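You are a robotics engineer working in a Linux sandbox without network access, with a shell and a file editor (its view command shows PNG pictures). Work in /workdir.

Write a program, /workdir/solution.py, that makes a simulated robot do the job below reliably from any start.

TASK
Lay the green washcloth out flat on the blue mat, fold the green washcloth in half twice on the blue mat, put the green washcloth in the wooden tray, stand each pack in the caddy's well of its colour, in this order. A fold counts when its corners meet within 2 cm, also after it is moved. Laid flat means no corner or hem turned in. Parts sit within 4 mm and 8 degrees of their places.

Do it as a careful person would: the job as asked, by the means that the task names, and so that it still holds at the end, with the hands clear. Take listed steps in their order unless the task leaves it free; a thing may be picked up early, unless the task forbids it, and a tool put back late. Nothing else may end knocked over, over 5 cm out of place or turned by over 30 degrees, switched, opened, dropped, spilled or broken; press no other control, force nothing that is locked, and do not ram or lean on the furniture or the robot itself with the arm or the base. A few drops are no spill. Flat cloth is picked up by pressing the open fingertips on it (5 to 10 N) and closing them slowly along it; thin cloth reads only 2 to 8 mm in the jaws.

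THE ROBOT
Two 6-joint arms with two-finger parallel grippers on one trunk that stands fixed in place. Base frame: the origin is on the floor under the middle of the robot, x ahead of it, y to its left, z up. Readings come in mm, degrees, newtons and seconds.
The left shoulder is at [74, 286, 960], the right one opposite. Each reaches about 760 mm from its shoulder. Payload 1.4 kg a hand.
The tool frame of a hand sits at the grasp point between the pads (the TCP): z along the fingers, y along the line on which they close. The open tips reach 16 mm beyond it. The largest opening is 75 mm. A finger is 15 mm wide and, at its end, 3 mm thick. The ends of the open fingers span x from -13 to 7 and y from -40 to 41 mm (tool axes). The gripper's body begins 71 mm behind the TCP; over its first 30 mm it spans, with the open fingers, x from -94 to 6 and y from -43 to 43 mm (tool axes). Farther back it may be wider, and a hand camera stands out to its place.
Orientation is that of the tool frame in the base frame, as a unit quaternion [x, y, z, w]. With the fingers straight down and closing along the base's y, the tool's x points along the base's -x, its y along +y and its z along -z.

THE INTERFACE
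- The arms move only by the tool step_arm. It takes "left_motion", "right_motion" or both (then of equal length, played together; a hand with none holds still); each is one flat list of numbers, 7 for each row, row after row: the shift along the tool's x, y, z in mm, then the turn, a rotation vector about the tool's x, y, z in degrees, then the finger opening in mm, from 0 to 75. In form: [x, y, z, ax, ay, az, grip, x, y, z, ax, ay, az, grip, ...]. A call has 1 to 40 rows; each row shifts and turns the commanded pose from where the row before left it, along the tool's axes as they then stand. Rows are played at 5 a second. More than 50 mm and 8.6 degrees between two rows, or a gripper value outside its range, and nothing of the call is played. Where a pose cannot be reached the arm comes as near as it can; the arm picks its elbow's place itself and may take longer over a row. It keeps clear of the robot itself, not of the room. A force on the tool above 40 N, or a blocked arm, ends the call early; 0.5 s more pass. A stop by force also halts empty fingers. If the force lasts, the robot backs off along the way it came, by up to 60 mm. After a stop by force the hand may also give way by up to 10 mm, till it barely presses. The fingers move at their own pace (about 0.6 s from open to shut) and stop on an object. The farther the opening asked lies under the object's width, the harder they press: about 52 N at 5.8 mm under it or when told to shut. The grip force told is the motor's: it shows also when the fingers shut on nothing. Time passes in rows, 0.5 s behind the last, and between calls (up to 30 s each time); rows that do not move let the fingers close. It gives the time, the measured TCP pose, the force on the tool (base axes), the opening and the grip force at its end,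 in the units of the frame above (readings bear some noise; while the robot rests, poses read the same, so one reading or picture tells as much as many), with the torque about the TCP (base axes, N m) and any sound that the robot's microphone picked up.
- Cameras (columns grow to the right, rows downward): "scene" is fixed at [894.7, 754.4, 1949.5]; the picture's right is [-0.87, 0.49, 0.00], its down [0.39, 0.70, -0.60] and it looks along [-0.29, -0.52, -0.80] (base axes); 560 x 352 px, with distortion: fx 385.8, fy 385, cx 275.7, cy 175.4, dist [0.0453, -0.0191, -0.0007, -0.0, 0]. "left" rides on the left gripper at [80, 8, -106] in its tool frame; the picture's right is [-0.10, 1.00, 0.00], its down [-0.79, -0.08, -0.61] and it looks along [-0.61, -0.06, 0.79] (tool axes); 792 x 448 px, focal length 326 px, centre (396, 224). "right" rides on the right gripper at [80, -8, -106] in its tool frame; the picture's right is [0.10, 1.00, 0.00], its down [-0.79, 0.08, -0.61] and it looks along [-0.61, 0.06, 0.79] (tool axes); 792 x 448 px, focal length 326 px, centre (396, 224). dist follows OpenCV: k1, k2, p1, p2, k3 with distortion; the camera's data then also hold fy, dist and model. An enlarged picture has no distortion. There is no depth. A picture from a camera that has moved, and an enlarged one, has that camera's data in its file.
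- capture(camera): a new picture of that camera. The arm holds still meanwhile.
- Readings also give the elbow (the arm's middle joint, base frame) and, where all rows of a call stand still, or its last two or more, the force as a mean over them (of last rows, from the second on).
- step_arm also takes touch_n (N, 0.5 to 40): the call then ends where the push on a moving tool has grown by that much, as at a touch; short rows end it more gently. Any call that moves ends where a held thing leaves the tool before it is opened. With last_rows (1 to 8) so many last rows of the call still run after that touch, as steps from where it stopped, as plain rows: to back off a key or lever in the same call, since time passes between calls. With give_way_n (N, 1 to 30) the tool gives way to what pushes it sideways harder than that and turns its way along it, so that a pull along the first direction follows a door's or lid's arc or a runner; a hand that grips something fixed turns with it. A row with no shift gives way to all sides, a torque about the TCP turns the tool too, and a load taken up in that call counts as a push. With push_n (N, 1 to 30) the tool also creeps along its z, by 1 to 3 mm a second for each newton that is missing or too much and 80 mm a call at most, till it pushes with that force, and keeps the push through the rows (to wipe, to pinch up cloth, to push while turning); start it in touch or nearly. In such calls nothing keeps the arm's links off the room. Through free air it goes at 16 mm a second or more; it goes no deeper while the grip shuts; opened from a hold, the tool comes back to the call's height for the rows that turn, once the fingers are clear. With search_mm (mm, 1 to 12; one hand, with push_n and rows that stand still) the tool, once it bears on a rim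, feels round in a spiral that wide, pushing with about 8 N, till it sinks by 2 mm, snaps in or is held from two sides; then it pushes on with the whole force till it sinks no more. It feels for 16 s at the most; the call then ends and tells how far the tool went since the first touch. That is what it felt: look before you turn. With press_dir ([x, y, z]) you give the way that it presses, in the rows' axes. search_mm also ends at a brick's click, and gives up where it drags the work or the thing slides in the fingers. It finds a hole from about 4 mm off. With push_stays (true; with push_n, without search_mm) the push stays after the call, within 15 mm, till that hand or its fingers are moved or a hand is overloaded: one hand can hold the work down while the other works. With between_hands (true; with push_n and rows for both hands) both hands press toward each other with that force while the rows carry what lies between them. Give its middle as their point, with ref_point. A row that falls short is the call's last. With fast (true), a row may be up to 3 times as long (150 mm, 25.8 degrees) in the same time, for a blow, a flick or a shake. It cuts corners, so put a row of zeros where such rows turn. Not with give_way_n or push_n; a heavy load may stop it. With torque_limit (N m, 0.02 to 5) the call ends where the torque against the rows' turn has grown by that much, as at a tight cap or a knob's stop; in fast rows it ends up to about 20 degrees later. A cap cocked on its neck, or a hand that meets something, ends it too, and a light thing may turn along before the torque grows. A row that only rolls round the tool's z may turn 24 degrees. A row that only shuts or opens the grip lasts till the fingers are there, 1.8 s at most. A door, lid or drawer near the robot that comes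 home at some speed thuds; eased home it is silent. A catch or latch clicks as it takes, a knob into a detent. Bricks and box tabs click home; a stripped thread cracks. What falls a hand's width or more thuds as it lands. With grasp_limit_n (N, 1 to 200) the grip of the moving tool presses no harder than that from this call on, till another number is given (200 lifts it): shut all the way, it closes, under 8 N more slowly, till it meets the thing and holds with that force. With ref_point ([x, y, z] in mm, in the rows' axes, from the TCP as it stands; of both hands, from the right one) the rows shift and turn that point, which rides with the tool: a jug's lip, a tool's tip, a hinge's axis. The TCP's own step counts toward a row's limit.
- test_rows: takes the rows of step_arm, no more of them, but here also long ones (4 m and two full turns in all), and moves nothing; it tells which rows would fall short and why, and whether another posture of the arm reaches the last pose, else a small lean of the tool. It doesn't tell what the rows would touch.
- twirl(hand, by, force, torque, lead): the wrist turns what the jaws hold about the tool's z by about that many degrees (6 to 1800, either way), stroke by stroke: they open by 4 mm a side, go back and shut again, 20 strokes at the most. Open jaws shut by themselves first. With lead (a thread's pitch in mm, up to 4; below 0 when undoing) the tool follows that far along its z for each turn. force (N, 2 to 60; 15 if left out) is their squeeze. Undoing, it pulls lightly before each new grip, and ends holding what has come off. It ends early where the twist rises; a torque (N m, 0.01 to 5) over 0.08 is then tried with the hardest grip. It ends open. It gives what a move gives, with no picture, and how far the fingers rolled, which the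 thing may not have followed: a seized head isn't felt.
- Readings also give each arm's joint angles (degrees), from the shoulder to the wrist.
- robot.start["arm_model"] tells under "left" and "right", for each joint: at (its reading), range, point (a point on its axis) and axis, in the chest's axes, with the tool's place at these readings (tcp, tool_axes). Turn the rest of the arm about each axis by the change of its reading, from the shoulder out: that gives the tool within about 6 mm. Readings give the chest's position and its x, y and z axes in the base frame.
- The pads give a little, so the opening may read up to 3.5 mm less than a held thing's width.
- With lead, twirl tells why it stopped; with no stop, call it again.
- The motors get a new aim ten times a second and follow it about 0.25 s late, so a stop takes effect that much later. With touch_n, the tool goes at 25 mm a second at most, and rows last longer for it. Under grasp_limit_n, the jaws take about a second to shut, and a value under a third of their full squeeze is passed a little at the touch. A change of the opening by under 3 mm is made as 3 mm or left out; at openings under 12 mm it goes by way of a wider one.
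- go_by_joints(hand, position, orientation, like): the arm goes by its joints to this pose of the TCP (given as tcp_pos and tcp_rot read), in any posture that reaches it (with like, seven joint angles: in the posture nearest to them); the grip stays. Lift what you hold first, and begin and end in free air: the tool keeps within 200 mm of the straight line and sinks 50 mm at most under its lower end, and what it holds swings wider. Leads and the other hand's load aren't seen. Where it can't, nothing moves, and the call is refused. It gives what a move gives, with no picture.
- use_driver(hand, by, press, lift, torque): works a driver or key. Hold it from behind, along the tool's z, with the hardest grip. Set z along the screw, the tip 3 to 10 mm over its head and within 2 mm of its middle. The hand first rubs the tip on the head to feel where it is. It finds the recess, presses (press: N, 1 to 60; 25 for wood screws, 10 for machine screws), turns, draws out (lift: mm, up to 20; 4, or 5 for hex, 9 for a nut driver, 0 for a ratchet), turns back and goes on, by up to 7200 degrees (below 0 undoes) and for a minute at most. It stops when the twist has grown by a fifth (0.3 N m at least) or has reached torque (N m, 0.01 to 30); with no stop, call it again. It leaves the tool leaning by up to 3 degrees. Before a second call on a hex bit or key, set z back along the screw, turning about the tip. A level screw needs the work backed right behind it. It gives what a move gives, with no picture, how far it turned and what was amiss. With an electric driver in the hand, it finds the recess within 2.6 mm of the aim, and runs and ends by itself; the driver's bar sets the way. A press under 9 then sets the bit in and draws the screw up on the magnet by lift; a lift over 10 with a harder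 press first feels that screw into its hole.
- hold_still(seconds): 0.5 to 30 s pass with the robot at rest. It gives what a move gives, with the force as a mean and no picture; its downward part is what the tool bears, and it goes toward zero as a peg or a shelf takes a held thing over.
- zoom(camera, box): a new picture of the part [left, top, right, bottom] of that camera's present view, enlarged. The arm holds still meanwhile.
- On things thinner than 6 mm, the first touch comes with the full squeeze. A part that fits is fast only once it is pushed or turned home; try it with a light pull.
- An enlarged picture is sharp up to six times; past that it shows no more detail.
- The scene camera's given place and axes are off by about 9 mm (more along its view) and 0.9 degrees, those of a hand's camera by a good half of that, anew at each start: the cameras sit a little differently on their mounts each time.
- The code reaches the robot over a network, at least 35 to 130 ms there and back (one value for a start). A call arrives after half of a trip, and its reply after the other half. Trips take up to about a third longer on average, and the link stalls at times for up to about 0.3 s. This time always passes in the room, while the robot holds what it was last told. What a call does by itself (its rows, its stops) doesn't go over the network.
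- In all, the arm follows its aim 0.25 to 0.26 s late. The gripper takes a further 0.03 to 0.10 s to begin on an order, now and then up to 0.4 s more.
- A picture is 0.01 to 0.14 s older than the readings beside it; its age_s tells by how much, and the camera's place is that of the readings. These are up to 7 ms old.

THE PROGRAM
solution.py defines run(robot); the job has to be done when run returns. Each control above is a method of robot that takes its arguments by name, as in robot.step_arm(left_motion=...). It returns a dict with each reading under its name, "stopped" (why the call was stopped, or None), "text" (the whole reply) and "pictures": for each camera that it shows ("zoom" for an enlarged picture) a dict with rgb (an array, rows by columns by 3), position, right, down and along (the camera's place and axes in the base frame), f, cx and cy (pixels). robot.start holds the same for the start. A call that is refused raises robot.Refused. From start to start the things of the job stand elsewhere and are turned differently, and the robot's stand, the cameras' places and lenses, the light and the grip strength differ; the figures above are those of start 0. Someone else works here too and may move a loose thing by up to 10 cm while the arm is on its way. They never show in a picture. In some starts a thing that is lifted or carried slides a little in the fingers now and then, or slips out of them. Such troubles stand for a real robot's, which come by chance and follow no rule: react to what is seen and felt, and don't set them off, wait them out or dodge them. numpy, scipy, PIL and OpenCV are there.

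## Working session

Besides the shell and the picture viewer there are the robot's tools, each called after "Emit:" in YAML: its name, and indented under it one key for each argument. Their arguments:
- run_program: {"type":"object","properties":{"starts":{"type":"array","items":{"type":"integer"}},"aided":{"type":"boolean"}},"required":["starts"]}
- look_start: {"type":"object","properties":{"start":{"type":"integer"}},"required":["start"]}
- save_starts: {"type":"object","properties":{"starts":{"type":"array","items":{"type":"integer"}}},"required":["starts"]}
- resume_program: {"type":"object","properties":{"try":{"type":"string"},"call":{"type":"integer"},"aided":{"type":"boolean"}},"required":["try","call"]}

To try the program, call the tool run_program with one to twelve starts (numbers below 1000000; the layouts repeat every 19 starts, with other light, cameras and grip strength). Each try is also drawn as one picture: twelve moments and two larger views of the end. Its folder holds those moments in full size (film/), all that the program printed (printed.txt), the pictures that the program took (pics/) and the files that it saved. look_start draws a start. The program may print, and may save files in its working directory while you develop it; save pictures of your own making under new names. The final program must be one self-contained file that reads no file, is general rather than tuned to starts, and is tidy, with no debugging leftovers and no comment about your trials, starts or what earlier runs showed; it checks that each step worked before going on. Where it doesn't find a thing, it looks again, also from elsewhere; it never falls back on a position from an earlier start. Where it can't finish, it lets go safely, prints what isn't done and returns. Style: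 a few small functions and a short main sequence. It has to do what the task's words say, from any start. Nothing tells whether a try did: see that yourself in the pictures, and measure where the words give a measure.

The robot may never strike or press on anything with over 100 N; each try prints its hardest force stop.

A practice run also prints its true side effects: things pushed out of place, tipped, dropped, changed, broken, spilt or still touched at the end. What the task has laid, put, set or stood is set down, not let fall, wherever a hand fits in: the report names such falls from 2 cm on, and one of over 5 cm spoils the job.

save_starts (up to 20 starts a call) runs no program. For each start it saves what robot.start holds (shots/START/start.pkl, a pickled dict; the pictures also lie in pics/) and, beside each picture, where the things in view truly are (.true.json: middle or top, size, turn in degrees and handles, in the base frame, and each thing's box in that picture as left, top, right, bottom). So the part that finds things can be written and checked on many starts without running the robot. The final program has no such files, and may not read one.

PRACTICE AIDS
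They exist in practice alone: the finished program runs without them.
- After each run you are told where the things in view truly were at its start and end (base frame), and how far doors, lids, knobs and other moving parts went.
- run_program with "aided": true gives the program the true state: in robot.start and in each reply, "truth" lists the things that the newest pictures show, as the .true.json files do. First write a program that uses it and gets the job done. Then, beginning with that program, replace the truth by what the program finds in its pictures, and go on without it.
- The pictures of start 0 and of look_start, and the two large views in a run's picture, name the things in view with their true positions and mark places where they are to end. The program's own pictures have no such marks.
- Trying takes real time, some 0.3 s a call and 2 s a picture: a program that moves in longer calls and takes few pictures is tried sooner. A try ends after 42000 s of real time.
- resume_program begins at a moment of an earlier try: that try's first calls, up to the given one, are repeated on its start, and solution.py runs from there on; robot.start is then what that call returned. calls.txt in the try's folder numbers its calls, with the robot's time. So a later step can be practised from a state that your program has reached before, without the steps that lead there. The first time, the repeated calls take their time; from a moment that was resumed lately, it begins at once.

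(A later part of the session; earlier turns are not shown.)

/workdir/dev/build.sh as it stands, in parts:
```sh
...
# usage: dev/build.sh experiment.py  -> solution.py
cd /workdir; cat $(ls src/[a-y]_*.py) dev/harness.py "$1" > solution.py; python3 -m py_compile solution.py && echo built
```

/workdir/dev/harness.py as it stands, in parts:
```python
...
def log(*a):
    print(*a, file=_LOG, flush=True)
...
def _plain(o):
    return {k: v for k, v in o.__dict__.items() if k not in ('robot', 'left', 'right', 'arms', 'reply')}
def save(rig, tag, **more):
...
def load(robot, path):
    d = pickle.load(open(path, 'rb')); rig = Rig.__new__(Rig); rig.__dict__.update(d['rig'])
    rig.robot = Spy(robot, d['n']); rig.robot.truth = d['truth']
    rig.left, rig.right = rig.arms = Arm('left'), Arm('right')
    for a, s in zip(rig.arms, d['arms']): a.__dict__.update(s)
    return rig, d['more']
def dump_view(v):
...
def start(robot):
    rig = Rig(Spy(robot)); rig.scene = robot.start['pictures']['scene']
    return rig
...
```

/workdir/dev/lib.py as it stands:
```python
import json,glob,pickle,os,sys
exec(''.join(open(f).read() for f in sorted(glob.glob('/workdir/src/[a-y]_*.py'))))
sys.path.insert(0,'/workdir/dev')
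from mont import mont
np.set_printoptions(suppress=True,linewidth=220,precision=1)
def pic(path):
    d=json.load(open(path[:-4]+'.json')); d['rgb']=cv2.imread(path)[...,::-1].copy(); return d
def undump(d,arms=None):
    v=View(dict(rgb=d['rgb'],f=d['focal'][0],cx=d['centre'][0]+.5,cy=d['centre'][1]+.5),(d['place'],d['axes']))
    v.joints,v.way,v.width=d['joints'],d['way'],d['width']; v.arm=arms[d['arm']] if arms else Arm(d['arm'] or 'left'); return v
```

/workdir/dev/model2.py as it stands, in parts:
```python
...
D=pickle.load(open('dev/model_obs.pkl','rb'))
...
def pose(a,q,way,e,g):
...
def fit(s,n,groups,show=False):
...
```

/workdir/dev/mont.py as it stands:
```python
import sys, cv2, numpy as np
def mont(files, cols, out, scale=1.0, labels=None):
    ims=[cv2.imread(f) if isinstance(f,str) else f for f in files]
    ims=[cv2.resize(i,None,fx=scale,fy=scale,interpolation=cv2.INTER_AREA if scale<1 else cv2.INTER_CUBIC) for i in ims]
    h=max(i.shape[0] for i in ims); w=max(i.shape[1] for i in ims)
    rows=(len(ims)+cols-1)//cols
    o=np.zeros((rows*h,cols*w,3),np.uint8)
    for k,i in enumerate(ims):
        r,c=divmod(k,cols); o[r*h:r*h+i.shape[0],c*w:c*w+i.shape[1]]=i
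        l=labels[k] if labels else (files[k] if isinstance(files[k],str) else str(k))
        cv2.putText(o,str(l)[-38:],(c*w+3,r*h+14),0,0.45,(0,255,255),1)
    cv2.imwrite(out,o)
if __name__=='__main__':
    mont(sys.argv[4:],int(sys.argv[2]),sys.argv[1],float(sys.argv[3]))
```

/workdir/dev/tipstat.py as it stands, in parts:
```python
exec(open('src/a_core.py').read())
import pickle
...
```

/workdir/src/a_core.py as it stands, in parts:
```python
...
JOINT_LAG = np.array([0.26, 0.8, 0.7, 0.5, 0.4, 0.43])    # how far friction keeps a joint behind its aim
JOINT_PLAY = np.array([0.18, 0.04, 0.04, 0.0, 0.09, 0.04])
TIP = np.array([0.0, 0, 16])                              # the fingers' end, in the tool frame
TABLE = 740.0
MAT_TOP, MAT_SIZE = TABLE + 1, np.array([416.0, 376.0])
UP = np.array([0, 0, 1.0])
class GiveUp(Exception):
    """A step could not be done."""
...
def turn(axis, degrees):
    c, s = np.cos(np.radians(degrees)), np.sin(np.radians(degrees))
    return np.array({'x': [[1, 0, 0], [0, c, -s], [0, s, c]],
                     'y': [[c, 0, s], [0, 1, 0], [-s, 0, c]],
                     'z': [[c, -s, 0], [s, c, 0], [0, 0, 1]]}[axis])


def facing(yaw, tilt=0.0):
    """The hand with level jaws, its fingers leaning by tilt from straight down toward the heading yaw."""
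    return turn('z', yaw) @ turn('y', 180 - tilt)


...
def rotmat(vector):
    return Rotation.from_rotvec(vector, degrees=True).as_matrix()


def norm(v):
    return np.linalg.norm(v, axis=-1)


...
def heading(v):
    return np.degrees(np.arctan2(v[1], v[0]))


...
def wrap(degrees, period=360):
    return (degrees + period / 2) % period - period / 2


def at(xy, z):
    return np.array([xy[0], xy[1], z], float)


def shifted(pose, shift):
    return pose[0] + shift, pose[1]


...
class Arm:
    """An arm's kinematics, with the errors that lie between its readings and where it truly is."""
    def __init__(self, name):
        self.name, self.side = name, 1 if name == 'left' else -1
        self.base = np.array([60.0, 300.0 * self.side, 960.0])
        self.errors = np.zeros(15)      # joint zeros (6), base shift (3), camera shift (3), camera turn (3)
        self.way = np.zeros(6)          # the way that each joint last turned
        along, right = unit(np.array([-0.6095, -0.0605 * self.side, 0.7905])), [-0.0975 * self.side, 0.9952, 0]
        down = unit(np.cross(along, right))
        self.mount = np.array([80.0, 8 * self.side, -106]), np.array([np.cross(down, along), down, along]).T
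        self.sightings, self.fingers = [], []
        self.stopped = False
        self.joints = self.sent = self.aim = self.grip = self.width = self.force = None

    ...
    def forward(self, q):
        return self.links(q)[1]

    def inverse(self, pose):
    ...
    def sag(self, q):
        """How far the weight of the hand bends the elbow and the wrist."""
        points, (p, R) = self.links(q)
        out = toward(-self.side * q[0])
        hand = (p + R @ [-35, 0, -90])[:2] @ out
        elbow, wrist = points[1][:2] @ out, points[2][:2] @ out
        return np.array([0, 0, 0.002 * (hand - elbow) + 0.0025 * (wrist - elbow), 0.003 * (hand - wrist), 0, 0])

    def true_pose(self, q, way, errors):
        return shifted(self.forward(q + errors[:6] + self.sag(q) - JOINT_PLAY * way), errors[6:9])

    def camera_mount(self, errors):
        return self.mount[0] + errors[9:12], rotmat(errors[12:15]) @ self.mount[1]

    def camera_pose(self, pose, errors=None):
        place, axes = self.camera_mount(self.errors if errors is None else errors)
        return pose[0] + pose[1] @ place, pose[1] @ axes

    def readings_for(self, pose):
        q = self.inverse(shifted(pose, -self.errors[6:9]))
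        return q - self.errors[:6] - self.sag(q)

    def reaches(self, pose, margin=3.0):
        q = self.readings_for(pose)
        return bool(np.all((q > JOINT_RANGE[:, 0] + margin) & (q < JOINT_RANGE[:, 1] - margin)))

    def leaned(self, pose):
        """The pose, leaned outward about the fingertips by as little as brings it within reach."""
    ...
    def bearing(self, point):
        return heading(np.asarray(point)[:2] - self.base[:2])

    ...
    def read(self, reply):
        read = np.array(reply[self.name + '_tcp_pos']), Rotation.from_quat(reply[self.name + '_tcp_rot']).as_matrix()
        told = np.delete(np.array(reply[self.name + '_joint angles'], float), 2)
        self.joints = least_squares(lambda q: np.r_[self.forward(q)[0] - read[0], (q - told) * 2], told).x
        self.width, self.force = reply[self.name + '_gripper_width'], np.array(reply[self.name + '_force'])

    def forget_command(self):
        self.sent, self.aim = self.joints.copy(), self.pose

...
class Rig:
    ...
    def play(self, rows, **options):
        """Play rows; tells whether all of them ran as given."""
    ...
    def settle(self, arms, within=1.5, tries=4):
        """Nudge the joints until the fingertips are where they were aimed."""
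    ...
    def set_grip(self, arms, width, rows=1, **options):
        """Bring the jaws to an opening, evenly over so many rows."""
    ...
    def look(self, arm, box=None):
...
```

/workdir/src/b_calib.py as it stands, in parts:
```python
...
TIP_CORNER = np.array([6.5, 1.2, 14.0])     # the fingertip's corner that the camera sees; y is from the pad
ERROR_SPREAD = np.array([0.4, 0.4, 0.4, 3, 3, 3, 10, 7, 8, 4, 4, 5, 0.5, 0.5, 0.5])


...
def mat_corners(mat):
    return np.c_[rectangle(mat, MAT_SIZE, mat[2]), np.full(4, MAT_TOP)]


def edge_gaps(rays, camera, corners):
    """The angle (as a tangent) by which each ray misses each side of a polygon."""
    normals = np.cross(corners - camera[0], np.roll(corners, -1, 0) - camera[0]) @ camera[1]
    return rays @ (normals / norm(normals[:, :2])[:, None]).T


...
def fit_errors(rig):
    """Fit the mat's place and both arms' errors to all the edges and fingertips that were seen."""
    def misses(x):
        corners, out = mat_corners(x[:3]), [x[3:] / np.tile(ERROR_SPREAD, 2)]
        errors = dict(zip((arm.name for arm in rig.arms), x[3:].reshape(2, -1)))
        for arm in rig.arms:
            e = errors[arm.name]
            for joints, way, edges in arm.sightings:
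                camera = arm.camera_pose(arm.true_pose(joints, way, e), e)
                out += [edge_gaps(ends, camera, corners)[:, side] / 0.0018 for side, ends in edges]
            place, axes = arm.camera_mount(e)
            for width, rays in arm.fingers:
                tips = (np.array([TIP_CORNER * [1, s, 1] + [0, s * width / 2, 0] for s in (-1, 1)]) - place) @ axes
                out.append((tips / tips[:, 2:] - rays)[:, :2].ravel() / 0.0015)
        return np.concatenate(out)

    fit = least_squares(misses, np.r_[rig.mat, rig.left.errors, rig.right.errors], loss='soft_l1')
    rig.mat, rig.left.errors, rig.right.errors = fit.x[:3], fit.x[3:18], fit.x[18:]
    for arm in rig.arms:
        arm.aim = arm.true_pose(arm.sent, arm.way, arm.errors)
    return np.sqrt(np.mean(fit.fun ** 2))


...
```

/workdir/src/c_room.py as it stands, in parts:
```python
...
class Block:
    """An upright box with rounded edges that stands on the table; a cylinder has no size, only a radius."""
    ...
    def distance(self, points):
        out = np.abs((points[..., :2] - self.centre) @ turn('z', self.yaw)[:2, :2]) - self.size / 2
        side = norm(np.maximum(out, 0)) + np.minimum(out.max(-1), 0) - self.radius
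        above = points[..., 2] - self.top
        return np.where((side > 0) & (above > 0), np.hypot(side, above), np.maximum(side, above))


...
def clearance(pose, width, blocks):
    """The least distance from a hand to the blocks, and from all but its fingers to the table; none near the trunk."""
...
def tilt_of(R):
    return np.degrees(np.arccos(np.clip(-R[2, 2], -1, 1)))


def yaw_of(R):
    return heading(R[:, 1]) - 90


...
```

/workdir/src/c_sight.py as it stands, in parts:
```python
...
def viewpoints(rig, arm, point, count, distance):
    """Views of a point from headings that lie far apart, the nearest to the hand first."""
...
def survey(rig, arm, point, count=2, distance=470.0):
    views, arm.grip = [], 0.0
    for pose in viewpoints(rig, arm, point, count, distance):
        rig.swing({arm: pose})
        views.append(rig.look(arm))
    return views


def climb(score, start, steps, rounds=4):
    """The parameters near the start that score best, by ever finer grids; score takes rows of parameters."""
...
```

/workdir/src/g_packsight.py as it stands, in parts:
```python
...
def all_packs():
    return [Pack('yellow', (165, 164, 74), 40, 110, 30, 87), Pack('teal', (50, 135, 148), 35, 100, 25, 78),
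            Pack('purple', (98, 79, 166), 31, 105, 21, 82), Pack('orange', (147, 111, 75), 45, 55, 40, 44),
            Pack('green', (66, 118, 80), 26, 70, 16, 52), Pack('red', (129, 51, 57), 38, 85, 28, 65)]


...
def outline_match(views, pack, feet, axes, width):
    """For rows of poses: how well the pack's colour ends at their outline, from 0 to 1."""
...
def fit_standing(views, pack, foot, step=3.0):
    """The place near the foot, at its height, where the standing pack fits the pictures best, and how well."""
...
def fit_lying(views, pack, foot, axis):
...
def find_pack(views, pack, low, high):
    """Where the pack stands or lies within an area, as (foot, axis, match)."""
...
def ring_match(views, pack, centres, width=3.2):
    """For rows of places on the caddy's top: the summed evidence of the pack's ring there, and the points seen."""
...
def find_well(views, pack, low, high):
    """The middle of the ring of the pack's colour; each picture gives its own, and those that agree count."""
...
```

```bash
cd /workdir && cat > /tmp/v.py <<'E'
import sys
exec(open('dev/model2.py').read().split("if __name__")[0])
for s in D: print(pickle.load(open(f'shots/{s}/start.pkl','rb'))['chest position'],pickle.load(open(f'shots/{s}/start.pkl','rb'))['chest axes'])
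for groups in (['tilt'],['tilt','gain'],['tilt','play'],['tilt','sag'],['tilt','links']):
    print(groups,np.round([fit(s,'right',groups,True) for s in D]),flush=True)
E
cat > /tmp/v2.py <<'E'
exec(open('dev/model2.py').read().split("if __name__")[0])
for groups in (['tilt','lens'],['tilt','axis'],list(G)):
    print(groups,np.round([fit(s,'right',groups,len(groups)<3) for s in D]),flush=True)
print([sum(2*(len(o['edges'])+len(o['pts'])+len(o['rings'])) for o in D[s]['obs']['right']) for s in D])
E
(python3 /tmp/v2.py > /tmp/o2.txt &) ; python3 /tmp/v.py; sleep 20; cat /tmp/o2.txt
```

```text
[0.1, -0.1, 960.1] [[1.0, -0.0004, 0.0], [0.0004, 1.0, 0.0], [0.0, 0.0, 1.0]]
[-0.0, 0.0, 960.0] [[1.0, -0.0004, 0.0], [0.0004, 1.0, 0.0], [0.0, 0.0, 1.0]]
[-0.1, -0.0, 960.0] [[1.0, -0.0004, 0.0], [0.0004, 1.0, 0.0], [0.0, 0.0, 1.0]]
[-0.1, 0.0, 960.0] [[1.0, -0.0004, 0.0], [0.0004, 1.0, 0.0], [0.0, 0.0, 1.0]]
[0.1, -0.0, 959.9] [[1.0, -0.0004, 0.0], [0.0004, 1.0, 0.0], [0.0, 0.0, 1.0]]
[-0.1, 0.1, 960.0] [[1.0, -0.0004, 0.0], [0.0004, 1.0, 0.0], [0.0, 0.0, 1.0]]
0 right [ 0.   1.2 -1.2 -0.8  0.2  0.5] {'tilt': array([-0.128, -0.958])}
1 right [-0.   1.1 -0.6 -3.9  0.4  3.2] {'tilt': array([-0.048, -0.502])}
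3 right [ 0.   1.2 -0.  -6.6  0.6 -0.7] {'tilt': array([ 0.537, -0.723])}
6 right [ 0.4  1.4 -1.8 -0.1  2.2  0.9] {'tilt': array([ 0.065, -0.83 ])}
11 right [ 0.   1.2 -0.7 -0.9  0.6  1.1] {'tilt': array([-0.118, -1.11 ])}
12 right [-0.1  1.1 -0.5  1.4 -0.1  1.8] {'tilt': array([-0.433, -0.961])}
['tilt'] [ 91.  94. 246. 112.  69.  78.]
0 right [ 0.1  0.  -0.1 -0.7  0.1  0.6] {'tilt': array([-0.101, -1.014]), 'gain': array([ 0.005, -0.001, -0.012, -0.004, -0.011,  0.004])}
1 right [ 0.2  0.8 -0.5 -3.6  0.5  3.5] {'tilt': array([ 0.007, -0.142]), 'gain': array([ 0.002,  0.004,  0.001,  0.004, -0.003,  0.001])}
3 right [ 0.   0.3  0.2 -5.9  0.6 -0.6] {'tilt': array([ 0.646, -0.865]), 'gain': array([0.008, 0.021, 0.01 , 0.019, 0.011, 0.002])}
6 right [ 0.3  0.2 -0.3 -0.2  2.2  0.8] {'tilt': array([ 0.071, -0.752]), 'gain': array([ 0.008,  0.005, -0.004,  0.   , -0.014,  0.004])}
11 right [ 0.1  0.9 -0.7 -0.6  0.7  1.2] {'tilt': array([-0.032, -1.13 ]), 'gain': array([ 0.005,  0.004, -0.   , -0.003, -0.01 ,  0.001])}
12 right [-0.2  0.4 -0.3  2.  -0.1  1.7] {'tilt': array([-0.388, -0.95 ]), 'gain': array([ 0.005,  0.002, -0.005, -0.003, -0.004,  0.   ])}
['tilt', 'gain'] [ 61. 111. 202.  87.  58.  63.]
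0 right [-0.1  0.6 -0.1 -1.6  0.1  0.6] {'tilt': array([-0.157, -0.558]), 'play': array([-0.108, -0.131, -0.042, -0.098, -0.048,  0.011])}
1 right [ 0.1  0.9 -0.5 -3.8  0.6  3.4] {'tilt': array([-0.01 , -0.408]), 'play': array([-0.115, -0.105, -0.004, -0.026, -0.039, -0.071])}
3 right [ 0.1  1.   0.1 -6.4  0.6 -0.7] {'tilt': array([ 0.671, -1.069]), 'play': array([-0.201, -0.117,  0.017,  0.053, -0.189, -0.254])}
6 right [ 0.5  1.6 -1.5 -0.3  2.4  1. ] {'tilt': array([ 0.222, -0.862]), 'play': array([-0.13 ,  0.052,  0.077,  0.008, -0.043, -0.021])}
11 right [ 0.   1.1 -0.7 -0.9  0.6  1.1] {'tilt': array([-0.114, -1.12 ]), 'play': array([-0.053, -0.011,  0.007,  0.004, -0.024, -0.032])}
12 right [-0.2  1.1  0.2  0.8 -0.   1.7] {'tilt': array([-0.414, -1.009]), 'play': array([-0.117, -0.076, -0.015, -0.049, -0.034, -0.046])}
['tilt', 'play'] [ 97.  83. 220.  92.  67.  60.]
0 right [ 0.  -0.  -0.1 -0.5  0.1  0.6] {'tilt': array([-0.084, -0.892]), 'sag': array([ 0.003, -0.003,  0.   ,  0.01 , -0.   ])}
1 right [ 0.1  0.8 -0.5 -3.4  0.5  3.4] {'tilt': array([-0.007, -0.286]), 'sag': array([ 0.001, -0.002, -0.001,  0.001,  0.   ])}
3 right [-0.1  0.5  0.2 -6.2  0.5 -0.7] {'tilt': array([ 0.361, -0.455]), 'sag': array([ 0.001, -0.001, -0.002, -0.001, -0.   ])}
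6 right [ 0.4  0.5  0.6 -0.4  2.1  0.9] {'tilt': array([ 0.022, -0.741]), 'sag': array([ 0.002, -0.006,  0.006,  0.019, -0.   ])}
11 right [ 0.2  0.5 -0.9 -0.3  0.7  1.2] {'tilt': array([-0.258, -0.598]), 'sag': array([ 0.001, -0.001,  0.   ,  0.001, -0.   ])}
12 right [-0.2  0.4 -0.1  1.7 -0.1  1.8] {'tilt': array([-0.421, -0.854]), 'sag': array([ 0.002, -0.002,  0.002,  0.007,  0.   ])}
['tilt', 'sag'] [ 73. 105. 243.  96. 100.  72.]
0 right [ 0.2  1.4 -0.4 -1.9  0.2  0.9] {'tilt': array([-0.074, -0.961]), 'links': array([-2.908, -7.776, -4.699,  3.673, -2.059, -1.685, -4.42 ])}
1 right [-0.   1.  -0.6 -3.9  0.4  3.2] {'tilt': array([-0.063, -0.4  ]), 'links': array([-0.166, -1.408, -1.43 ,  1.968,  0.19 , -0.204, -0.656])}
3 right [ 0.1  1.  -0.1 -6.7  0.6 -0.3] {'tilt': array([ 0.317, -0.351]), 'links': array([ 4.109, -0.723, -5.762,  2.604,  5.2  , -1.399,  5.239])}
6 right [ 0.5  1.5 -0.3 -1.6  2.2  1.1] {'tilt': array([ 0.07 , -0.902]), 'links': array([-0.714, -4.606, -3.304,  4.231, -3.06 , -0.204, -9.685])}
11 right [ 0.1  1.4 -0.2 -1.6  0.7  1.1] {'tilt': array([-0.042, -1.195]), 'links': array([-1.17 , -2.42 , -0.579,  2.254, -0.064,  0.203, -5.064])}
12 right [-0.2  1.2 -0.2  1.  -0.1  1.8] {'tilt': array([-0.34 , -1.023]), 'links': array([-2.154, -4.76 , -1.676,  0.912, -1.704,  0.146, -3.31 ])}
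['tilt', 'links'] [ 68.  91. 197.  96.  64.  70.]
0 right [ 0.   1.3 -1.2 -0.8  0.2  0.5] {'tilt': array([-0.119, -0.978]), 'lens': array([ 0.001,  0.001, -0.003])}
1 right [ 0.   1.1 -0.4 -4.1  0.4  3.2] {'tilt': array([-0.019, -0.475]), 'lens': array([0.003, 0.002, 0.001])}
3 right [-0.1  0.8  0.1 -6.6  0.5 -0.7] {'tilt': array([ 0.394, -0.455]), 'lens': array([0.001, 0.005, 0.002])}
6 right [ 0.4  1.5 -1.9 -0.   2.2  0.9] {'tilt': array([ 0.122, -0.869]), 'lens': array([-0.001,  0.003, -0.005])}
11 right [ 0.   1.1 -0.6 -1.   0.6  1.1] {'tilt': array([-0.13 , -1.041]), 'lens': array([0.001, 0.003, 0.002])}
12 right [-0.1  1.2 -0.6  1.5 -0.1  1.8] {'tilt': array([-0.427, -0.971]), 'lens': array([ 0.   ,  0.002, -0.003])}
['tilt', 'lens'] [ 90.  84. 249. 110.  67.  78.]
0 right [-0.1  1.6 -1.9 -0.3 -0.1  0.6] {'tilt': array([-0.004, -1.095]), 'axis': array([-0.622, -0.023, -0.133,  0.14 ,  0.11 ,  0.264])}
1 right [ 0.1  1.  -0.6 -3.8  0.8  3.1] {'tilt': array([-0.098, -0.478]), 'axis': array([ 0.13 , -0.09 , -0.062, -0.132, -0.094,  0.307])}
3 right [ 0.3  0.8 -0.  -6.4  1.  -1. ] {'tilt': array([ 0.68 , -0.272]), 'axis': array([-0.145,  0.545,  0.296, -0.458,  0.574,  0.301])}
6 right [-0.1  1.6 -1.7 -0.2  1.9  0.8] {'tilt': array([ 0.115, -0.896]), 'axis': array([-0.581,  0.077, -0.39 , -0.102, -0.068,  0.566])}
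11 right [ 0.1  1.  -0.7 -0.9  0.1  1.3] {'tilt': array([-0.302, -1.062]), 'axis': array([ 0.152,  0.079, -0.575, -0.327, -0.223,  0.08 ])}
12 right [-0.1  1.2 -1.   1.8 -0.7  1.7] {'tilt': array([-0.49 , -0.928]), 'axis': array([-0.398, -0.282, -0.37 , -0.136, -0.136,  0.158])}
['tilt', 'axis'] [ 83.  90. 213.  92.  59.  74.]
['gain', 'play', 'sag', 'links', 'tilt', 'lens', 'axis'] [ 69.  70. 183.  79.  68.  45.]
[128, 130, 134, 144, 126, 142]
```

```bash
cd /workdir && cat > /tmp/v.py <<'E'
exec(open('dev/model2.py').read().split("if __name__")[0])
def fit2(s,n):
    d=D[s]; a=Arm(n); corners=mat_corners(np.r_[d['mat'],0]); O=d['obs'][n]; N=len(O)
    sp=np.r_[ERROR_SPREAD,.5,.5]; sp[1]=1
    def res(x,parts=False):
        e=x[:15]; g={'tilt':x[15:17],'play':np.array([-.11,-.05,0,0,-.04,-.04])}; W=x[17:29].reshape(6,2)+d['wells']; dq=x[29:].reshape(N,6); out=[]
        for o,q in zip(O,dq):
            cam=a.camera_pose(pose(a,o['q']+q,o['way'],e,g),e); r=[]
            r+=[edge_gaps(ends,cam,corners)[:,side]/.0018 for side,ends in o['edges']]
            for P,ray in o['pts']: l=(P-cam[0])@cam[1]; r.append((l/l[2]-ray)[:2]/.003)
            for k,ray in o['rings']: l=(at(W[k],CADDY_TOP)-cam[0])@cam[1]; r.append((l/l[2]-ray)[:2]/.0025)
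            out.append(np.concatenate(r))
        place,axes=a.camera_mount(e); f=[]
        for width,rays in d['fingers'][n]:
            tips=(np.array([TIP_CORNER*[1,s,1]+[0,s*width/2,0] for s in (-1,1)])-place)@axes; f.append((tips/tips[:,2:]-rays)[:,:2].ravel()/.0015)
        if parts: return out
        return np.concatenate(out+f+[x[:17]/sp,x[17:29]/5,x[29:]/.3])
    F=least_squares(res,np.r_[d['err'][n],np.zeros(14+6*N)],max_nfev=8,x_scale=np.r_[sp,np.ones(12+6*N)]); o=res(F.x,True)
    print(s,n,round(F.cost),F.x[:17].round(1))
    for k in range(N): print('   ',O[k]['q'].round().astype(int),O[k]['way'].round().astype(int),F.x[29+6*k:35+6*k].round(1),'rms %.1f n%d'%(np.sqrt(np.mean(o[k]**2)),len(o[k])))
fit2(3,'right'); fit2(3,'left'); fit2(0,'left')
E
python3 /tmp/v.py
```

```text
3 right 90 [  0.2   0.2  -0.1  -5.9   0.5  -0.4 -18.1   2.2   3.6  -5.6   5.4   6.8   0.1   0.1   0.1   0.1  -0.7]
    [  4  42  51  83  65 -81] [ 1  1 -1  1 -1 -1] [ 0.5  0.5  0.  -0.4  0.2 -0. ] rms 0.4 n8
    [ 32  55  40  75  85 -29] [ 1  1 -1 -1  1  1] [ 0.1  0.6 -0.1 -0.5  0.1 -0.4] rms 0.7 n6
    [ 37  -1 100  60  90   1] [ 1 -1  1 -1  1  1] [-0.1 -0.1 -0.1 -0.1  0.   0.1] rms 0.3 n8
    [45 47 54 66 99 38] [ 1  1 -1  1  1  1] [-0.2 -0.1  0.   0.   0.   0. ] rms 0.5 n6
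    [42 46 61 60 97 26] [-1 -1  1 -1 -1 -1] [-0.1 -0.1  0.1  0.1  0.   0. ] rms 0.4 n6
    [41 59 49 62 94 21] [-1  1 -1  1 -1 -1] [-0.1  0.1  0.  -0.1  0.  -0.1] rms 0.3 n6
    [-26   4  90  90  61 -61] [-1  1 -1  1 -1 -1] [-0.2 -0.1  0.1  0.4 -0.5  0.2] rms 1.1 n16
    [-11  -3 100  64  88 -33] [ 1 -1 -1 -1  1  1] [-0.5 -0.2  0.1  0.1  0.1 -0. ] rms 1.3 n16
    [10  2 89 81 95 24] [ 1  1 -1  1  1  1] [-0.2 -0.5  0.   0.5 -0.   0.1] rms 1.0 n14
    [ 31  10  87  81 113  75] [ 1  1 -1  1  1  1] [-0.  -0.6 -0.   0.5 -0.3  0.2] rms 0.7 n12
    [ 13  49  48  76 106  54] [-1  1 -1 -1 -1 -1] [ 0.5  0.2 -0.1 -0.1 -0.  -0.2] rms 0.5 n16
    [ -9  52  45  81  65 -70] [-1  1 -1  1 -1 -1] [ 0.3  0.4 -0.2 -0.4  0.3  0.2] rms 1.1 n20
3 left 6 [ 0.1 -0.5 -0.1 -2.6 -0.5  1.6 -6.2  1.1 -0.2 -6.6 -2.3  3.   0.1 -0.2  0.4  0.2 -0.1]
    [ 15  35  62  78  81 -65] [ 1  1 -1  1 -1 -1] [-0.  -0.   0.   0.   0.1 -0. ] rms 0.1 n6
    [ 30  53  44  82  90 -26] [ 1  1 -1  1  1  1] [-0.1  0.   0.1  0.1 -0.  -0.1] rms 0.2 n8
    [ 26  -8 106  61  89  -4] [-1 -1  1 -1 -1  1] [-0.   0.  -0.2 -0.2 -0.   0. ] rms 0.3 n8
    [ 41  28  86  54 100  39] [ 1  1 -1 -1  1  1] [-0.  -0.1 -0.1 -0.   0.  -0.1] rms 0.2 n6
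    [32 57 39 83 90 22] [-1  1 -1  1 -1 -1] [ 0.   0.1  0.1  0.   0.1 -0.1] rms 0.2 n6
    [33 63 43 78 89 13] [ 1  1  1 -1 -1 -1] [-0.   0.   0.1  0.   0.2  0. ] rms 0.2 n6
    [-45   4  90  82  71 -76] [-1  1 -1  1 -1 -1] [ 0.1 -0.1  0.   0.1 -0.  -0. ] rms 0.2 n6
    [-14 -11 101  76  91   0] [ 1 -1  1 -1  1  1] [ 0.  -0.1 -0.1 -0.  -0.2  0.1] rms 0.1 n6
    [ 15   7  87  83 110  73] [ 1  1 -1  1  1  1] [-0.  -0.1 -0.1 -0.1 -0.1  0. ] rms 0.1 n4
    [ 15  31  57  73 113  45] [-1  1 -1 -1  1 -1] [ 0.   0.   0.  -0.  -0.1  0.1] rms 0.2 n4
    [-26  28  63  71  68 -47] [-1 -1  1 -1 -1 -1] [ 0.1  0.1  0.1  0.1  0.  -0. ] rms 0.2 n6
0 left 6 [ 0.1  0.1  0.  -2.6  0.2 -1.  -5.1 -2.7  0.3  0.8 -2.8  1.4 -0.3 -0.2  0.1  0.3 -0.8]
    [ 29  46  58  58  79 -32] [ 1  1 -1 -1 -1 -1] [ 0.1 -0.1 -0.   0.   0.2 -0. ] rms 0.2 n8
    [38 11 87 61 90  1] [ 1 -1  1  1  1  1] [-0.   0.  -0.1 -0.1  0.1 -0.1] rms 0.1 n8
    [ 48  53  44  66 103  39] [ 1  1 -1  1  1  1] [-0.1  0.   0.   0.   0.1 -0.1] rms 0.2 n6
    [44 49 55 57 99 26] [-1 -1  1 -1 -1 -1] [-0.   0.   0.1  0.1  0.1 -0. ] rms 0.1 n8
    [44 54 59 48 98 23] [-1  1  1 -1 -1 -1] [-0.1 -0.   0.1  0.1  0.1 -0. ] rms 0.2 n8
    [-20  13  80  82  71 -69] [-1  1 -1  1 -1 -1] [ 0.  -0.1 -0.1 -0.  -0.2  0. ] rms 0.1 n6
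    [ 8 -2 93 75 90  3] [ 1 -1  1 -1  1  1] [ 0.  -0.  -0.1 -0.1 -0.1  0.1] rms 0.1 n8
    [ 34  15  78  82 109  73] [ 1  1 -1  1  1  1] [ 0.1 -0.  -0.1 -0.1 -0.1  0. ] rms 0.1 n4
    [ 28  34  59  64 116  48] [-1  1 -1 -1  1 -1] [-0.   0.  -0.  -0.  -0.1  0.1] rms 0.2 n4
    [-12  43  37  79  68 -42] [-1  1 -1  1 -1 -1] [-0.   0.1  0.1  0.  -0.   0. ] rms 0.2 n6
    [ 23  63  41  76  90 -59] [ 1  1 -1  1  1 -1] [ 0.1 -0.   0.   0.1 -0.1  0. ] rms 0.1 n6
    [ 56  30  61  81 113  71] [ 1 -1  1  1  1  1] [-0.1  0.   0.1  0.   0.   0. ] rms 0.1 n4
    [  3  27  65  80  66 -68] [-1 -1  1 -1 -1 -1] [ 0.1  0.1 -0.  -0.1  0.   0. ] rms 0.1 n8
```

```bash
cd /workdir && cat > /tmp/v.py <<'E'
import sys
exec(open('dev/model2.py').read().split("if __name__")[0])
def cv(s,cfg,useall):
    n='right'; d=D[s]; a=Arm(n); O=d['obs'][n]
    keys=[k for k in cfg if k!='e']; sp=np.concatenate([cfg['e'][1]]+[cfg[k][1] for k in keys]); mu=np.concatenate([cfg['e'][0]]+[cfg[k][0] for k in keys])
    corners=mat_corners(np.r_[d['mat'],0])
    def un(x):
        x=mu+x*sp; g={}; i=15
        for k in keys: g[k]=x[i:i+len(cfg[k][0])]; i+=len(cfg[k][0])
        return x[:15],g
    def res(x):
        e,g=un(x); out=[x]
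        for o in (O if useall else O[:d['ncal'][n]]):
            cam=a.camera_pose(pose(a,o['q'],o['way'],e,g),e)
            out+=[edge_gaps(ends,cam,corners)[:,side]/.0018 for side,ends in o['edges']]
        place,axes=a.camera_mount(e)
        for width,rays in d['fingers'][n]:
            tips=(np.array([TIP_CORNER*[1,s,1]+[0,s*width/2,0] for s in (-1,1)])-place)@axes; out.append((tips/tips[:,2:]-rays)[:,:2].ravel()/.0015)
        return np.concatenate(out)
    F=least_squares(res,np.zeros(len(sp)),max_nfev=10); e,g=un(F.x); E=[]
    for o in O:
        cam=a.camera_pose(pose(a,o['q'],o['way'],e,g),e)
        for P,ray in o['pts']:
            r=cam[1]@ray; E.append((cam[0]+r*(P[2]-cam[0][2])/r[2]-P)[:2])
    E=np.array(E); return np.sqrt((E**2).sum(1).mean())
z=np.zeros; A=np.array
e0=(z(15),ERROR_SPREAD); e1=(np.r_[0,.9,-.3,z(12)],ERROR_SPREAD*np.r_[1,1.5,1.5,np.ones(12)])
tilt=(A([0,-.8]),A([.3,.3])); play=(A([-.11,-.05,0,0,-.04,-.04]),np.full(6,.05)); gain=(A([.004,.004,-.002,0,-.005,0]),A([.005,.012,.01,.012,.01,.003]))
links=(z(7),np.full(7,4.))
C=[dict(e=e0),dict(e=e1,tilt=tilt),dict(e=e1,tilt=tilt,play=play),dict(e=e1,tilt=tilt,play=play,gain=gain),dict(e=e1,tilt=tilt,play=play,links=links),dict(e=e1,tilt=tilt,play=play,gain=gain,links=links)]
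for cfg in C: print(list(cfg),np.round([cv(s,cfg,int(sys.argv[1])) for s in D],1),flush=True)
E
(python3 /tmp/v.py 1 > /tmp/o2.txt &) ; python3 /tmp/v.py 0; sleep 25; cat /tmp/o2.txt
```

```text
['e'] [3.7 3.8 5.5 4.  5.6 4.3]
['e', 'tilt'] [6.1 2.9 4.4 6.6 4.  2.3]
['e', 'tilt', 'play'] [2.7 2.3 4.5 3.3 4.7 2.8]
['e', 'tilt', 'play', 'gain'] [2.1 2.4 6.9 3.6 3.3 2.4]
['e', 'tilt', 'play', 'links'] [2.6 1.7 3.8 3.9 4.2 1.8]
['e', 'tilt', 'play', 'gain', 'links'] [2.3 2.5 4.9 2.6 3.7 1.9]
['e'] [4.7 3.4 8.4 4.6 5.4 5.9]
['e', 'tilt'] [3.5 2.2 5.3 3.9 3.7 3.4]
['e', 'tilt', 'play'] [3.8 2.3 5.7 3.1 3.8 3. ]
['e', 'tilt', 'play', 'gain'] [4.1 3.8 5.6 3.8 4.  3.5]
['e', 'tilt', 'play', 'links'] [4.8 3.4 6.8 3.7 4.3 3.7]
['e', 'tilt', 'play', 'gain', 'links'] [4.8 4.1 6.3 4.1 4.2 3.7]
```

```bash
cd /workdir && python3 - <<'E'
s=open('src/a_core.py').read()
s=s.replace("JOINT_PLAY = np.array([0.18, 0.04, 0.04, 0.0, 0.09, 0.04])\n","""JOINT_PLAY = np.array([0.07, 0.0, 0.04, 0.0, 0.05, 0.0])
# An arm's errors: joint zeros (6), base shift (3), camera shift (3), camera turn (3), base lean (2).
USUAL_ERRORS = np.array([0, 0.9, -0.3] + [0] * 13 + [-0.8])
ERROR_SPREAD = np.array([0.4, 0.6, 0.6, 3, 3, 3, 10, 7, 8, 4, 4, 5, 0.5, 0.5, 0.5, 0.3, 0.3])
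""")
s=s.replace("        self.errors = np.zeros(15)      # joint zeros (6), base shift (3), camera shift (3), camera turn (3)\n","        self.errors = USUAL_ERRORS\n")
s=s.replace("        return shifted(self.forward(q + errors[:6] + self.sag(q) - JOINT_PLAY * way), errors[6:9])\n",
"""        p, R = self.forward(q + errors[:6] + self.sag(q) - JOINT_PLAY * way)
        lean = turn('x', errors[15]) @ turn('y', errors[16])
        return self.base + errors[6:9] + lean @ (p - self.base), lean @ R
""")
s=s.replace("        q = self.inverse(shifted(pose, -self.errors[6:9]))\n","""        lean = turn('x', self.errors[15]) @ turn('y', self.errors[16])
        q = self.inverse((self.base + (pose[0] - self.base - self.errors[6:9]) @ lean, lean.T @ pose[1]))
""")
open('src/a_core.py','w').write(s)
s=open('src/b_calib.py').read()
s=s.replace("ERROR_SPREAD = np.array([0.4, 0.4, 0.4, 3, 3, 3, 10, 7, 8, 4, 4, 5, 0.5, 0.5, 0.5])\n","")
s=s.replace("[x[3:] / np.tile(ERROR_SPREAD, 2)]","[((x[3:].reshape(2, -1) - USUAL_ERRORS) / ERROR_SPREAD).ravel()]")
s=s.replace("    rig.mat, rig.left.errors, rig.right.errors = fit.x[:3], fit.x[3:18], fit.x[18:]\n","    rig.mat, (rig.left.errors, rig.right.errors) = fit.x[:3], fit.x[3:].reshape(2, -1)\n")
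open('src/b_calib.py','w').write(s)
s=open('dev/harness.py').read()
s=s.replace("    for a, s in zip(rig.arms, d['arms']): a.__dict__.update(s)\n","    for a, s in zip(rig.arms, d['arms']): a.__dict__.update(s); a.errors = np.r_[a.errors, 0, 0][:17]\n    if getattr(rig, 'wall', None) is None: rig.wall = Block([0, rig.mat[1] - 1540], 3000, (4000, 2000))\n    elif isinstance(rig.wall, dict): w = rig.wall; rig.wall = Block([0, 0], 0); rig.wall.__dict__.update(w)\n")
s=s.replace("    return {k: v for k, v in o.__dict__.items() if k not in","    return {k: v.__dict__ if isinstance(v, Block) else v for k, v in o.__dict__.items() if k not in")
s+='''def _brief(x):
    if isinstance(x, (Arm, Pack)): return x.name
    if isinstance(x, np.ndarray): return str(x.round(2 if x.size and np.abs(x).max() <= 1.5 else 1).tolist()) if x.size <= 8 else ('R(%.0f,%.0f)' % (yaw_of(x), tilt_of(x)) if x.shape == (3, 3) else f'<{x.shape}>')
    if isinstance(x, (tuple, list)): return '(' + ' '.join(map(_brief, x[:8])) + ')'
    if isinstance(x, dict): return '{' + ' '.join(_brief(k) + ':' + _brief(v) for k, v in x.items()) + '}'
    if isinstance(x, (float, np.floating)): return '%.2f' % x
    return str(x) if isinstance(x, (int, str, bool, np.bool_, np.integer, type(None))) else '.'
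def trace(*names):
    def wrapped(name, f):
        def g(*a, **k):
            r = f(*a, **k); log(name, _brief([x for x in a if _brief(x).strip('(). ')]), '->', _brief(r)); return r
        return g
    for name in names: globals()[name] = wrapped(name, globals()[name])
'''
open('dev/harness.py','w').write(s)
E
cat > src/h_packs.py <<'E'
# ---------------------------------------------------------------- standing the packs in their wells

PACK_GRIP = 22.0        # newtons
PACKS_TOP = WELL_FLOOR + 110


def take_stock(rig, packs):
    """Look over the table's right side, from more places while a pack or a well is missing."""
    low, high = np.array([rig.mat[0] - 240, rig.wall.centre[1] + 1000]), rig.mat[:2] + [420, 170]
    views = []
    for count, offset in enumerate(((-130, -340), (60, -350), (-170, -230), (-60, -60), (-180, -450), (200, -380), (150, -80))):
        views += survey(rig, rig.right, at(rig.mat[:2] + offset, CADDY_TOP), 2, 440)
        if count == 0 or not views:
            continue
        for pack in packs:
            well = find_well(views, pack, low, high)[0]
            pack.well = pack.well if well is None else well
            fits = [find_pack(views, pack, low, high)]
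            if pack.well is not None:
                foot, axis, match = fit_standing(views, pack, at(pack.well, WELL_FLOOR), 2.0)
                fits.append((foot, axis, match + 0.12 if norm(foot[:2] - pack.well) < 8 else 0))
            foot, axis, match = max(fits, key=lambda fit: fit[2])
            pack.foot, pack.axis = (foot, axis) if match > 0.16 else (None, None)
        if all(pack.foot is not None and pack.well is not None for pack in packs):
            return


def obstacles(rig, packs, but, caddy_top=CADDY_TOP):
    wells = np.array([pack.well for pack in packs if pack.well is not None])
    along = np.linalg.svd(wells - wells.mean(0))[2][0]
    caddy = Block(wells.mean(0), caddy_top, (204, 152), heading(along))
    return [rig.wall, caddy] + [block for pack in packs if pack is not but for block in pack.blocks()]


def pose_cost(arm, pose, width, blocks):
    """How awkward and how tight it is to come down to a pose; infinite where the hand does not fit."""
    if not arm.reaches(pose, 4) or not arm.reaches(shifted(pose, UP * 35), 2):
        return np.inf
    room = clearance(pose, width, blocks)
    roll = abs(wrap(yaw_of(pose[1]) - arm.bearing(pose[0])))
    return np.inf if room < 2 else max(0, 17 - room) ** 2 / 2 + roll / 8


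def best_heading(arm, point, tilt, width, blocks):
    poses = [(point, facing(arm.bearing(point) + off, tilt)) for off in range(-105, 106, 15)]
    return min(((pose_cost(arm, pose, width, blocks), pose) for pose in poses), key=lambda item: item[0])


def plan_into_well(rig, packs, pack):
    """The cheapest way to take a standing pack to its well, as (cost, opening, grasp, release)."""
    arm, plans = rig.right, []
    around, at_well = obstacles(rig, packs, pack), obstacles(rig, packs, pack, CADDY_TOP - 14)
    for tilt, height in itertools.product(range(0, 57, 7), {max(48, pack.shoulder - 8), max(48, pack.shoulder + 4)}):
        extra = tilt / 4 + (height > pack.shoulder) * 6
        if plans and min(plan[0] for plan in plans) < extra:
            continue
        second, release = best_heading(arm, at(pack.well, WELL_FLOOR + height), tilt, 2 * pack.radius + 9, at_well)
        for spare, dearer in ((18, 0), (10, 12)) if second < np.inf else ():
            first, grasp = best_heading(arm, pack.foot + UP * height, tilt, 2 * pack.radius + spare, around)
            plans.append((first + second + extra + dearer, 2 * pack.radius + spare, grasp, release))
    return min(plans, key=lambda plan: plan[0], default=(np.inf,))


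def plan_off_its_side(rig, packs, pack):
    """The cheapest way to stand a fallen pack on the mat, or else to lay it there where it can be taken better."""
    arm, blocks, plans = rig.right, obstacles(rig, packs, pack), []
    spots = [np.array([x, y]) for x in np.arange(rig.mat[0] - 140, 500, 40) for y in rig.mat[1] + np.array([-70, 0, 70])]
    spot = max(spots, key=lambda p: min(130, *(b.distance(at(p, TABLE)) for b in blocks)) - abs(norm(p - arm.base[:2]) - 410))
    height, width = max(0.6 * pack.height, 42), 2 * pack.radius + 16
    point = at(pack.foot + pack.axis * height, max(pack.foot[2], pack.foot[2] - pack.radius + 21))
    for flip, tilt in itertools.product((1, -1), range(-48, 49, 8)):
        grasp = point, facing(heading(flip * pack.axis), tilt)
        first = pose_cost(arm, grasp, width, blocks)
        if first < np.inf:
            cost, release = best_heading(arm, at(spot, MAT_TOP + height), tilt + 90 * flip, width, blocks)
            plans.append((first + cost + 2 * abs(tilt + 40 * flip), width, grasp, release))
            for side in (-90, 90):
                release = at(spot, MAT_TOP + point[2] - pack.foot[2] + pack.radius), facing(arm.bearing(spot) + side, tilt)
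                plans.append((first + pose_cost(arm, release, width, blocks) + 300 + abs(tilt), width, grasp, release))
    return min(plans, key=lambda plan: plan[0], default=(np.inf,))


def next_move(rig, packs):
    """The pack to move next and its plan: far wells come first, and packs that are hemmed in last."""
    waiting = [pack for pack in packs if pack.foot is not None and pack.well is not None and not pack.seated]
    options = []
    for rank, pack in enumerate(sorted(waiting, key=lambda pack: -pack.well[0])):
        plan = (plan_into_well if pack.stands else plan_off_its_side)(rig, packs, pack)
        options.append((plan[0] + 6 * rank, pack, plan))
        if options[-1][0] < 30:
            break
    cost, pack, plan = min(options, key=lambda option: option[0], default=(np.inf, None, None))
    return (pack, *plan[1:]) if cost < np.inf else None


def lifted(arm, pose, z):
    return arm.leaned(shifted(pose, UP * max(0, z - pose[0][2])))


def grasp_pack(rig, pack, width, grasp):
    """Take a pack after a second look at it; gives its foot and axis in the tool's frame, or None."""
    arm = rig.right
    arm.grip = width
    rig.swing({arm: lifted(arm, grasp, PACKS_TOP + 50)})
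    for z in (PACKS_TOP + 50, pack.foot[2] + (pack.height if pack.stands else pack.radius) + 34):
        rig.move({arm: [lifted(arm, grasp, z)]}, 20, rest=2)
        views = [rig.look(arm)]
        foot, axis, match = fit_standing(views, pack, pack.foot) if pack.stands else fit_lying(views, pack, pack.foot, pack.axis)
        if match < 0.25 or norm(foot - pack.foot) > 13:
            return None
        grasp, pack.foot, pack.axis = shifted(grasp, foot - pack.foot), foot, axis
    rig.move({arm: [arm.leaned(shifted(grasp, UP * max(0, arm.aim[0][2] - grasp[0][2] - 8))), grasp]}, 10, rest=2)
    rig.settle([arm], 1.5, 2)
    rig.set_grip([arm], 0, rows=4, grasp_limit_n=PACK_GRIP)
    if abs(arm.width - 2 * pack.radius) > 6:
        return None
    if pack.stands:
        pack.foot = fit_standing([rig.look(arm)], pack, pack.foot, 2.0)[0]
    p, R = arm.pose
    return (pack.foot - p) @ R, pack.axis @ R


def refit_hold(view, pack, hold):
    """How the pack sits in the fingers now, since it may have slid or swung; None if it is gone."""
    p, R = view.arm.pose

    def holds_for(x):
        swing = Rotation.from_euler('y', x[:, 2:], degrees=True)
        return swing.apply(hold[0]) + x[:, :1] * hold[1] + x[:, 1:2] * np.cross([0, 1, 0], hold[1]), swing.apply(hold[1])

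    def score(x, width):
        feet, axes = holds_for(x)
        return outline_match([view], pack, p + feet @ R.T, axes @ R.T, width) - norm(x / [250, 150, 200])

    kept, best = score(np.zeros((1, 3)), 1.6)[0], np.zeros(3)
    for width, steps in ((4.0, (8, 3, 5)), (1.6, (1.5, 1, 1))):
        best, match = climb(lambda x: score(x, width), best, steps, 3)
    if max(kept, match) < 0.1 or view.width < 2 * pack.cap - 6:
        return None
    return hold if match < kept + 0.07 else tuple(part[0] for part in holds_for(best[None]))


def upright_at(foot, hold, R):
    """The pose near the orientation R in which the held pack stands upright with its foot at a point."""
    R = rotmat(np.degrees(np.cross(R @ hold[1], UP))) @ R
    return foot - R @ hold[0], R


def wells_shift(view, packs, pack):
    """By how much the rings around a pack's well lie off where they were thought to be."""
    known = [other for other in packs if other.well is not None]

    def score(x):
        parts = [np.array(ring_match([view], other, other.well + x)) * np.exp(-(norm(other.well - pack.well) / 60) ** 2)
                 for other in known]
        total, count = sum(parts)
        return total / (count + 6)

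    shift, match = climb(score, climb(score, (0, 0), (3.2, 3.2), 1)[0], (1.2, 1.2))
    return shift if match > 0.1 else None


def into_well(rig, packs, pack, hold, R):
    """Bring the held pack's foot over its ring by sight, then lower it to the well's floor."""
    arm = rig.right
    for gap in (35, 6, 5, 4):
        rig.move({arm: [upright_at(at(pack.well, CADDY_TOP + gap), hold, R)]}, 12, rest=2)
        rig.settle([arm], 0.8, 2)
        view = rig.look(arm)
        hold, shift = refit_hold(view, pack, hold), wells_shift(view, packs, pack)
        if hold is None or shift is None:
            return False
        for other in packs:
            other.well = None if other.well is None else other.well + shift
        if gap < 10 and norm((arm.pose[0] + arm.pose[1] @ hold[0])[:2] - pack.well) < 1.0:
            break
    rig.move({arm: [upright_at(at(pack.well, CADDY_TOP - 10), hold, R)]}, 3, rest=2)
    if (arm.pose[0] + arm.pose[1] @ hold[0])[2] > CADDY_TOP - 5:
        rig.play({arm: [[0, 0, 0, 0, 0, 0, 0]] * 3}, push_n=8, search_mm=6, press_dir=(-UP @ arm.pose[1]).tolist())
        arm.forget_command()
        arm.stopped = True
    else:
        rig.move({arm: [upright_at(at(pack.well, WELL_FLOOR - 1), hold, R)]}, 5, rest=2)
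    foot = arm.pose[0] + arm.pose[1] @ hold[0]
    pack.foot, pack.axis = at(pack.well, WELL_FLOOR), UP
    return foot[2] < CADDY_TOP - 14


def move_pack(rig, packs, pack, width, grasp, release):
    """Carry out one plan; tells whether the pack now stands in its well."""
    arm, stood, done = rig.right, pack.stands, False
    hold = grasp_pack(rig, pack, width, grasp)
    if hold is not None:
        high = PACKS_TOP + 18 + norm(hold[0])
        rig.move({arm: [lifted(arm, arm.aim, high)]}, 18)
        if arm.width > 2 * pack.cap - 6:
            rig.swing({arm: lifted(arm, release, high)}, 30, rest=0)
        if arm.width > 2 * pack.cap - 6 and stood:
            done = into_well(rig, packs, pack, hold, release[1])
        elif arm.width > 2 * pack.cap - 6:
            rig.move({arm: [shifted(release, UP * 15), shifted(release, -UP)]}, 12, rest=2)
        width = 2 * pack.radius + 9
    rig.set_grip([arm], width, rows=3, grasp_limit_n=200)
    rig.move({arm: [shifted(arm.aim, UP * 20), lifted(arm, shifted(arm.aim, UP * 21), PACKS_TOP + 50)]}, 15)
    return done


def stand_packs(rig):
    packs = all_packs()
    for _ in range(10):
        take_stock(rig, packs)
        if all(pack.well is not None and pack.seated for pack in packs):
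            return
        move = next_move(rig, packs)
        while move and move_pack(rig, packs, *move):
            move = next_move(rig, packs)
    raise GiveUp('not in their wells: ' + ', '.join(p.name for p in packs if p.well is None or not p.seated))


E
cat > /tmp/v.py <<'E'
exec(open('dev/lib.py').read())
import time
names=['baby shampoo bottle', 'hair rinse bottle', 'curl spray can', 'hair butter jar', 'scalp oil bottle', 'hair foam bottle']
W=np.array([[39,63],[39,0],[39,-63],[-28,63],[-28,0],[-28,-63]])
class Rg: pass
for s in range(19):
    T={}
    for f in glob.glob(f'shots/{s}/pics/*.true.json')+glob.glob(f'shots/{s+19}/pics/*.true.json'):
        for t in json.load(open(f))['things']: T[t['name']]=t
    m=np.array(T['blue mat']['top'][:2]); rig=Rg(); rig.mat=np.r_[m,0]; rig.right=Arm('right'); rig.wall=Block([0,m[1]-1540],3000,(4000,2000))
    P=all_packs(); t0=time.time(); out=[]
    for p,n,w in zip(P,names,W): p.foot=at(T[n]['centre'],TABLE); p.axis=UP; p.well=m+[60,-310]+w
    while True:
        mv=next_move(rig,P)
        if not mv: break
        p,w,g,r=mv; out.append('%s t%.0f %.0f/%.0f'%(p.name[0],tilt_of(g[1]),clearance(g,w,obstacles(rig,P,p)),clearance(r,2*p.radius+9,obstacles(rig,P,p,756)))+('n' if w<2*p.radius+12 else ''))
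        p.foot=at(p.well,WELL_FLOOR)
    print(s,len(out),' | '.join(out),'%.1fs'%(time.time()-t0),[len(viewpoints(rig,rig.right,at(m+o,770),2,440)) for o in ((-130,-340),(60,-350)) if not setattr(rig.right,'joints',np.zeros(6))])
E
python3 /tmp/v.py
```

```text
0 6 y t42 47/25 | t t49 17/14 | p t42 25/19 | o t35 16/19 | g t21 39/15 | r t28 87/17 0.6s [2, 2]
1 6 y t0 34/51 | t t42 18/17 | p t7 44/16 | o t56 18/20 | g t14 24/16 | r t42 18/17 2.2s [2, 2]
2 6 y t28 29/24 | t t35 28/15 | p t28 30/17 | o t21 18/19 | g t14 23/17 | r t14 100/20 1.2s [2, 2]
3 6 y t28 20/50 | t t35 26/17 | p t28 25/18 | o t21 43/19 | g t14 33/17 | r t7 118/21 0.9s [2, 2]
4 6 y t7 22/50 | t t0 49/20 | p t7 14/17 | o t35 17/19 | g t7 54/14 | r t7 15/20 1.3s [2, 2]
5 6 y t7 33/50 | t t0 30/20 | p t7 28/17 | o t21 24/19 | g t14 56/17 | r t42 26/18 1.6s [2, 2]
6 6 y t28 59/50 | t t35 27/15 | p t28 35/17 | o t21 43/19 | g t56 18/17 | r t14 20/20 1.4s [2, 2]
7 6 y t28 68/50 | t t35 50/15 | p t28 55/17 | o t21 21/19 | g t14 53/17 | r t21 22/19 1.1s [2, 2]
8 6 y t28 39/25 | t t35 38/15 | p t28 34/17 | o t14 19/15 | g t56 18/18 | r t14 115/20 1.6s [2, 2]
9 6 y t56 20/44 | t t42 25/14 | p t49 20/17 | o t42 17/16 | g t28 17/17 | r t35 79/16 0.9s [2, 2]
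10 6 y t14 49/50 | t t21 40/21 | p t21 16/17 | o t21 27/19 | g t7 109/14 | r t7 26/18 1.2s [2, 2]
11 6 y t0 21/51 | t t0 19/19 | p t0 47/18 | g t7 70/14 | r t7 53/16 | o t7 11/7n 1.6s [2, 2]
12 6 y t14 18/50 | t t14 48/17 | p t21 58/15 | o t35 16/19 | g t14 106/16 | r t14 18/19 1.4s [2, 2]
13 6 y t7 39/50 | t t0 24/20 | p t7 40/17 | o t21 48/19 | g t14 34/17 | r t7 118/20 1.0s [2, 2]
14 6 y t28 37/50 | t t35 48/15 | p t28 22/17 | o t14 16/15 | g t14 58/17 | r t14 115/20 1.2s [2, 2]
15 6 y t0 32/51 | t t0 16/16 | p t56 18/17 | o t14 38/15 | g t7 15/14 | r t7 111/19 2.3s [2, 2]
16 6 y t14 53/50 | t t0 16/34 | p t14 19/17 | o t21 31/19 | g t14 43/17 | r t7 100/20 1.3s [2, 2]
17 6 y t28 30/50 | t t35 33/14 | p t35 36/18 | o t21 45/19 | g t14 106/16 | r t28 16/17 1.1s [2, 2]
18 6 y t7 43/50 | t t49 17/14 | p t14 23/18 | o t21 21/19 | g t7 63/14 | r t7 102/17 1.6s [2, 2]
```

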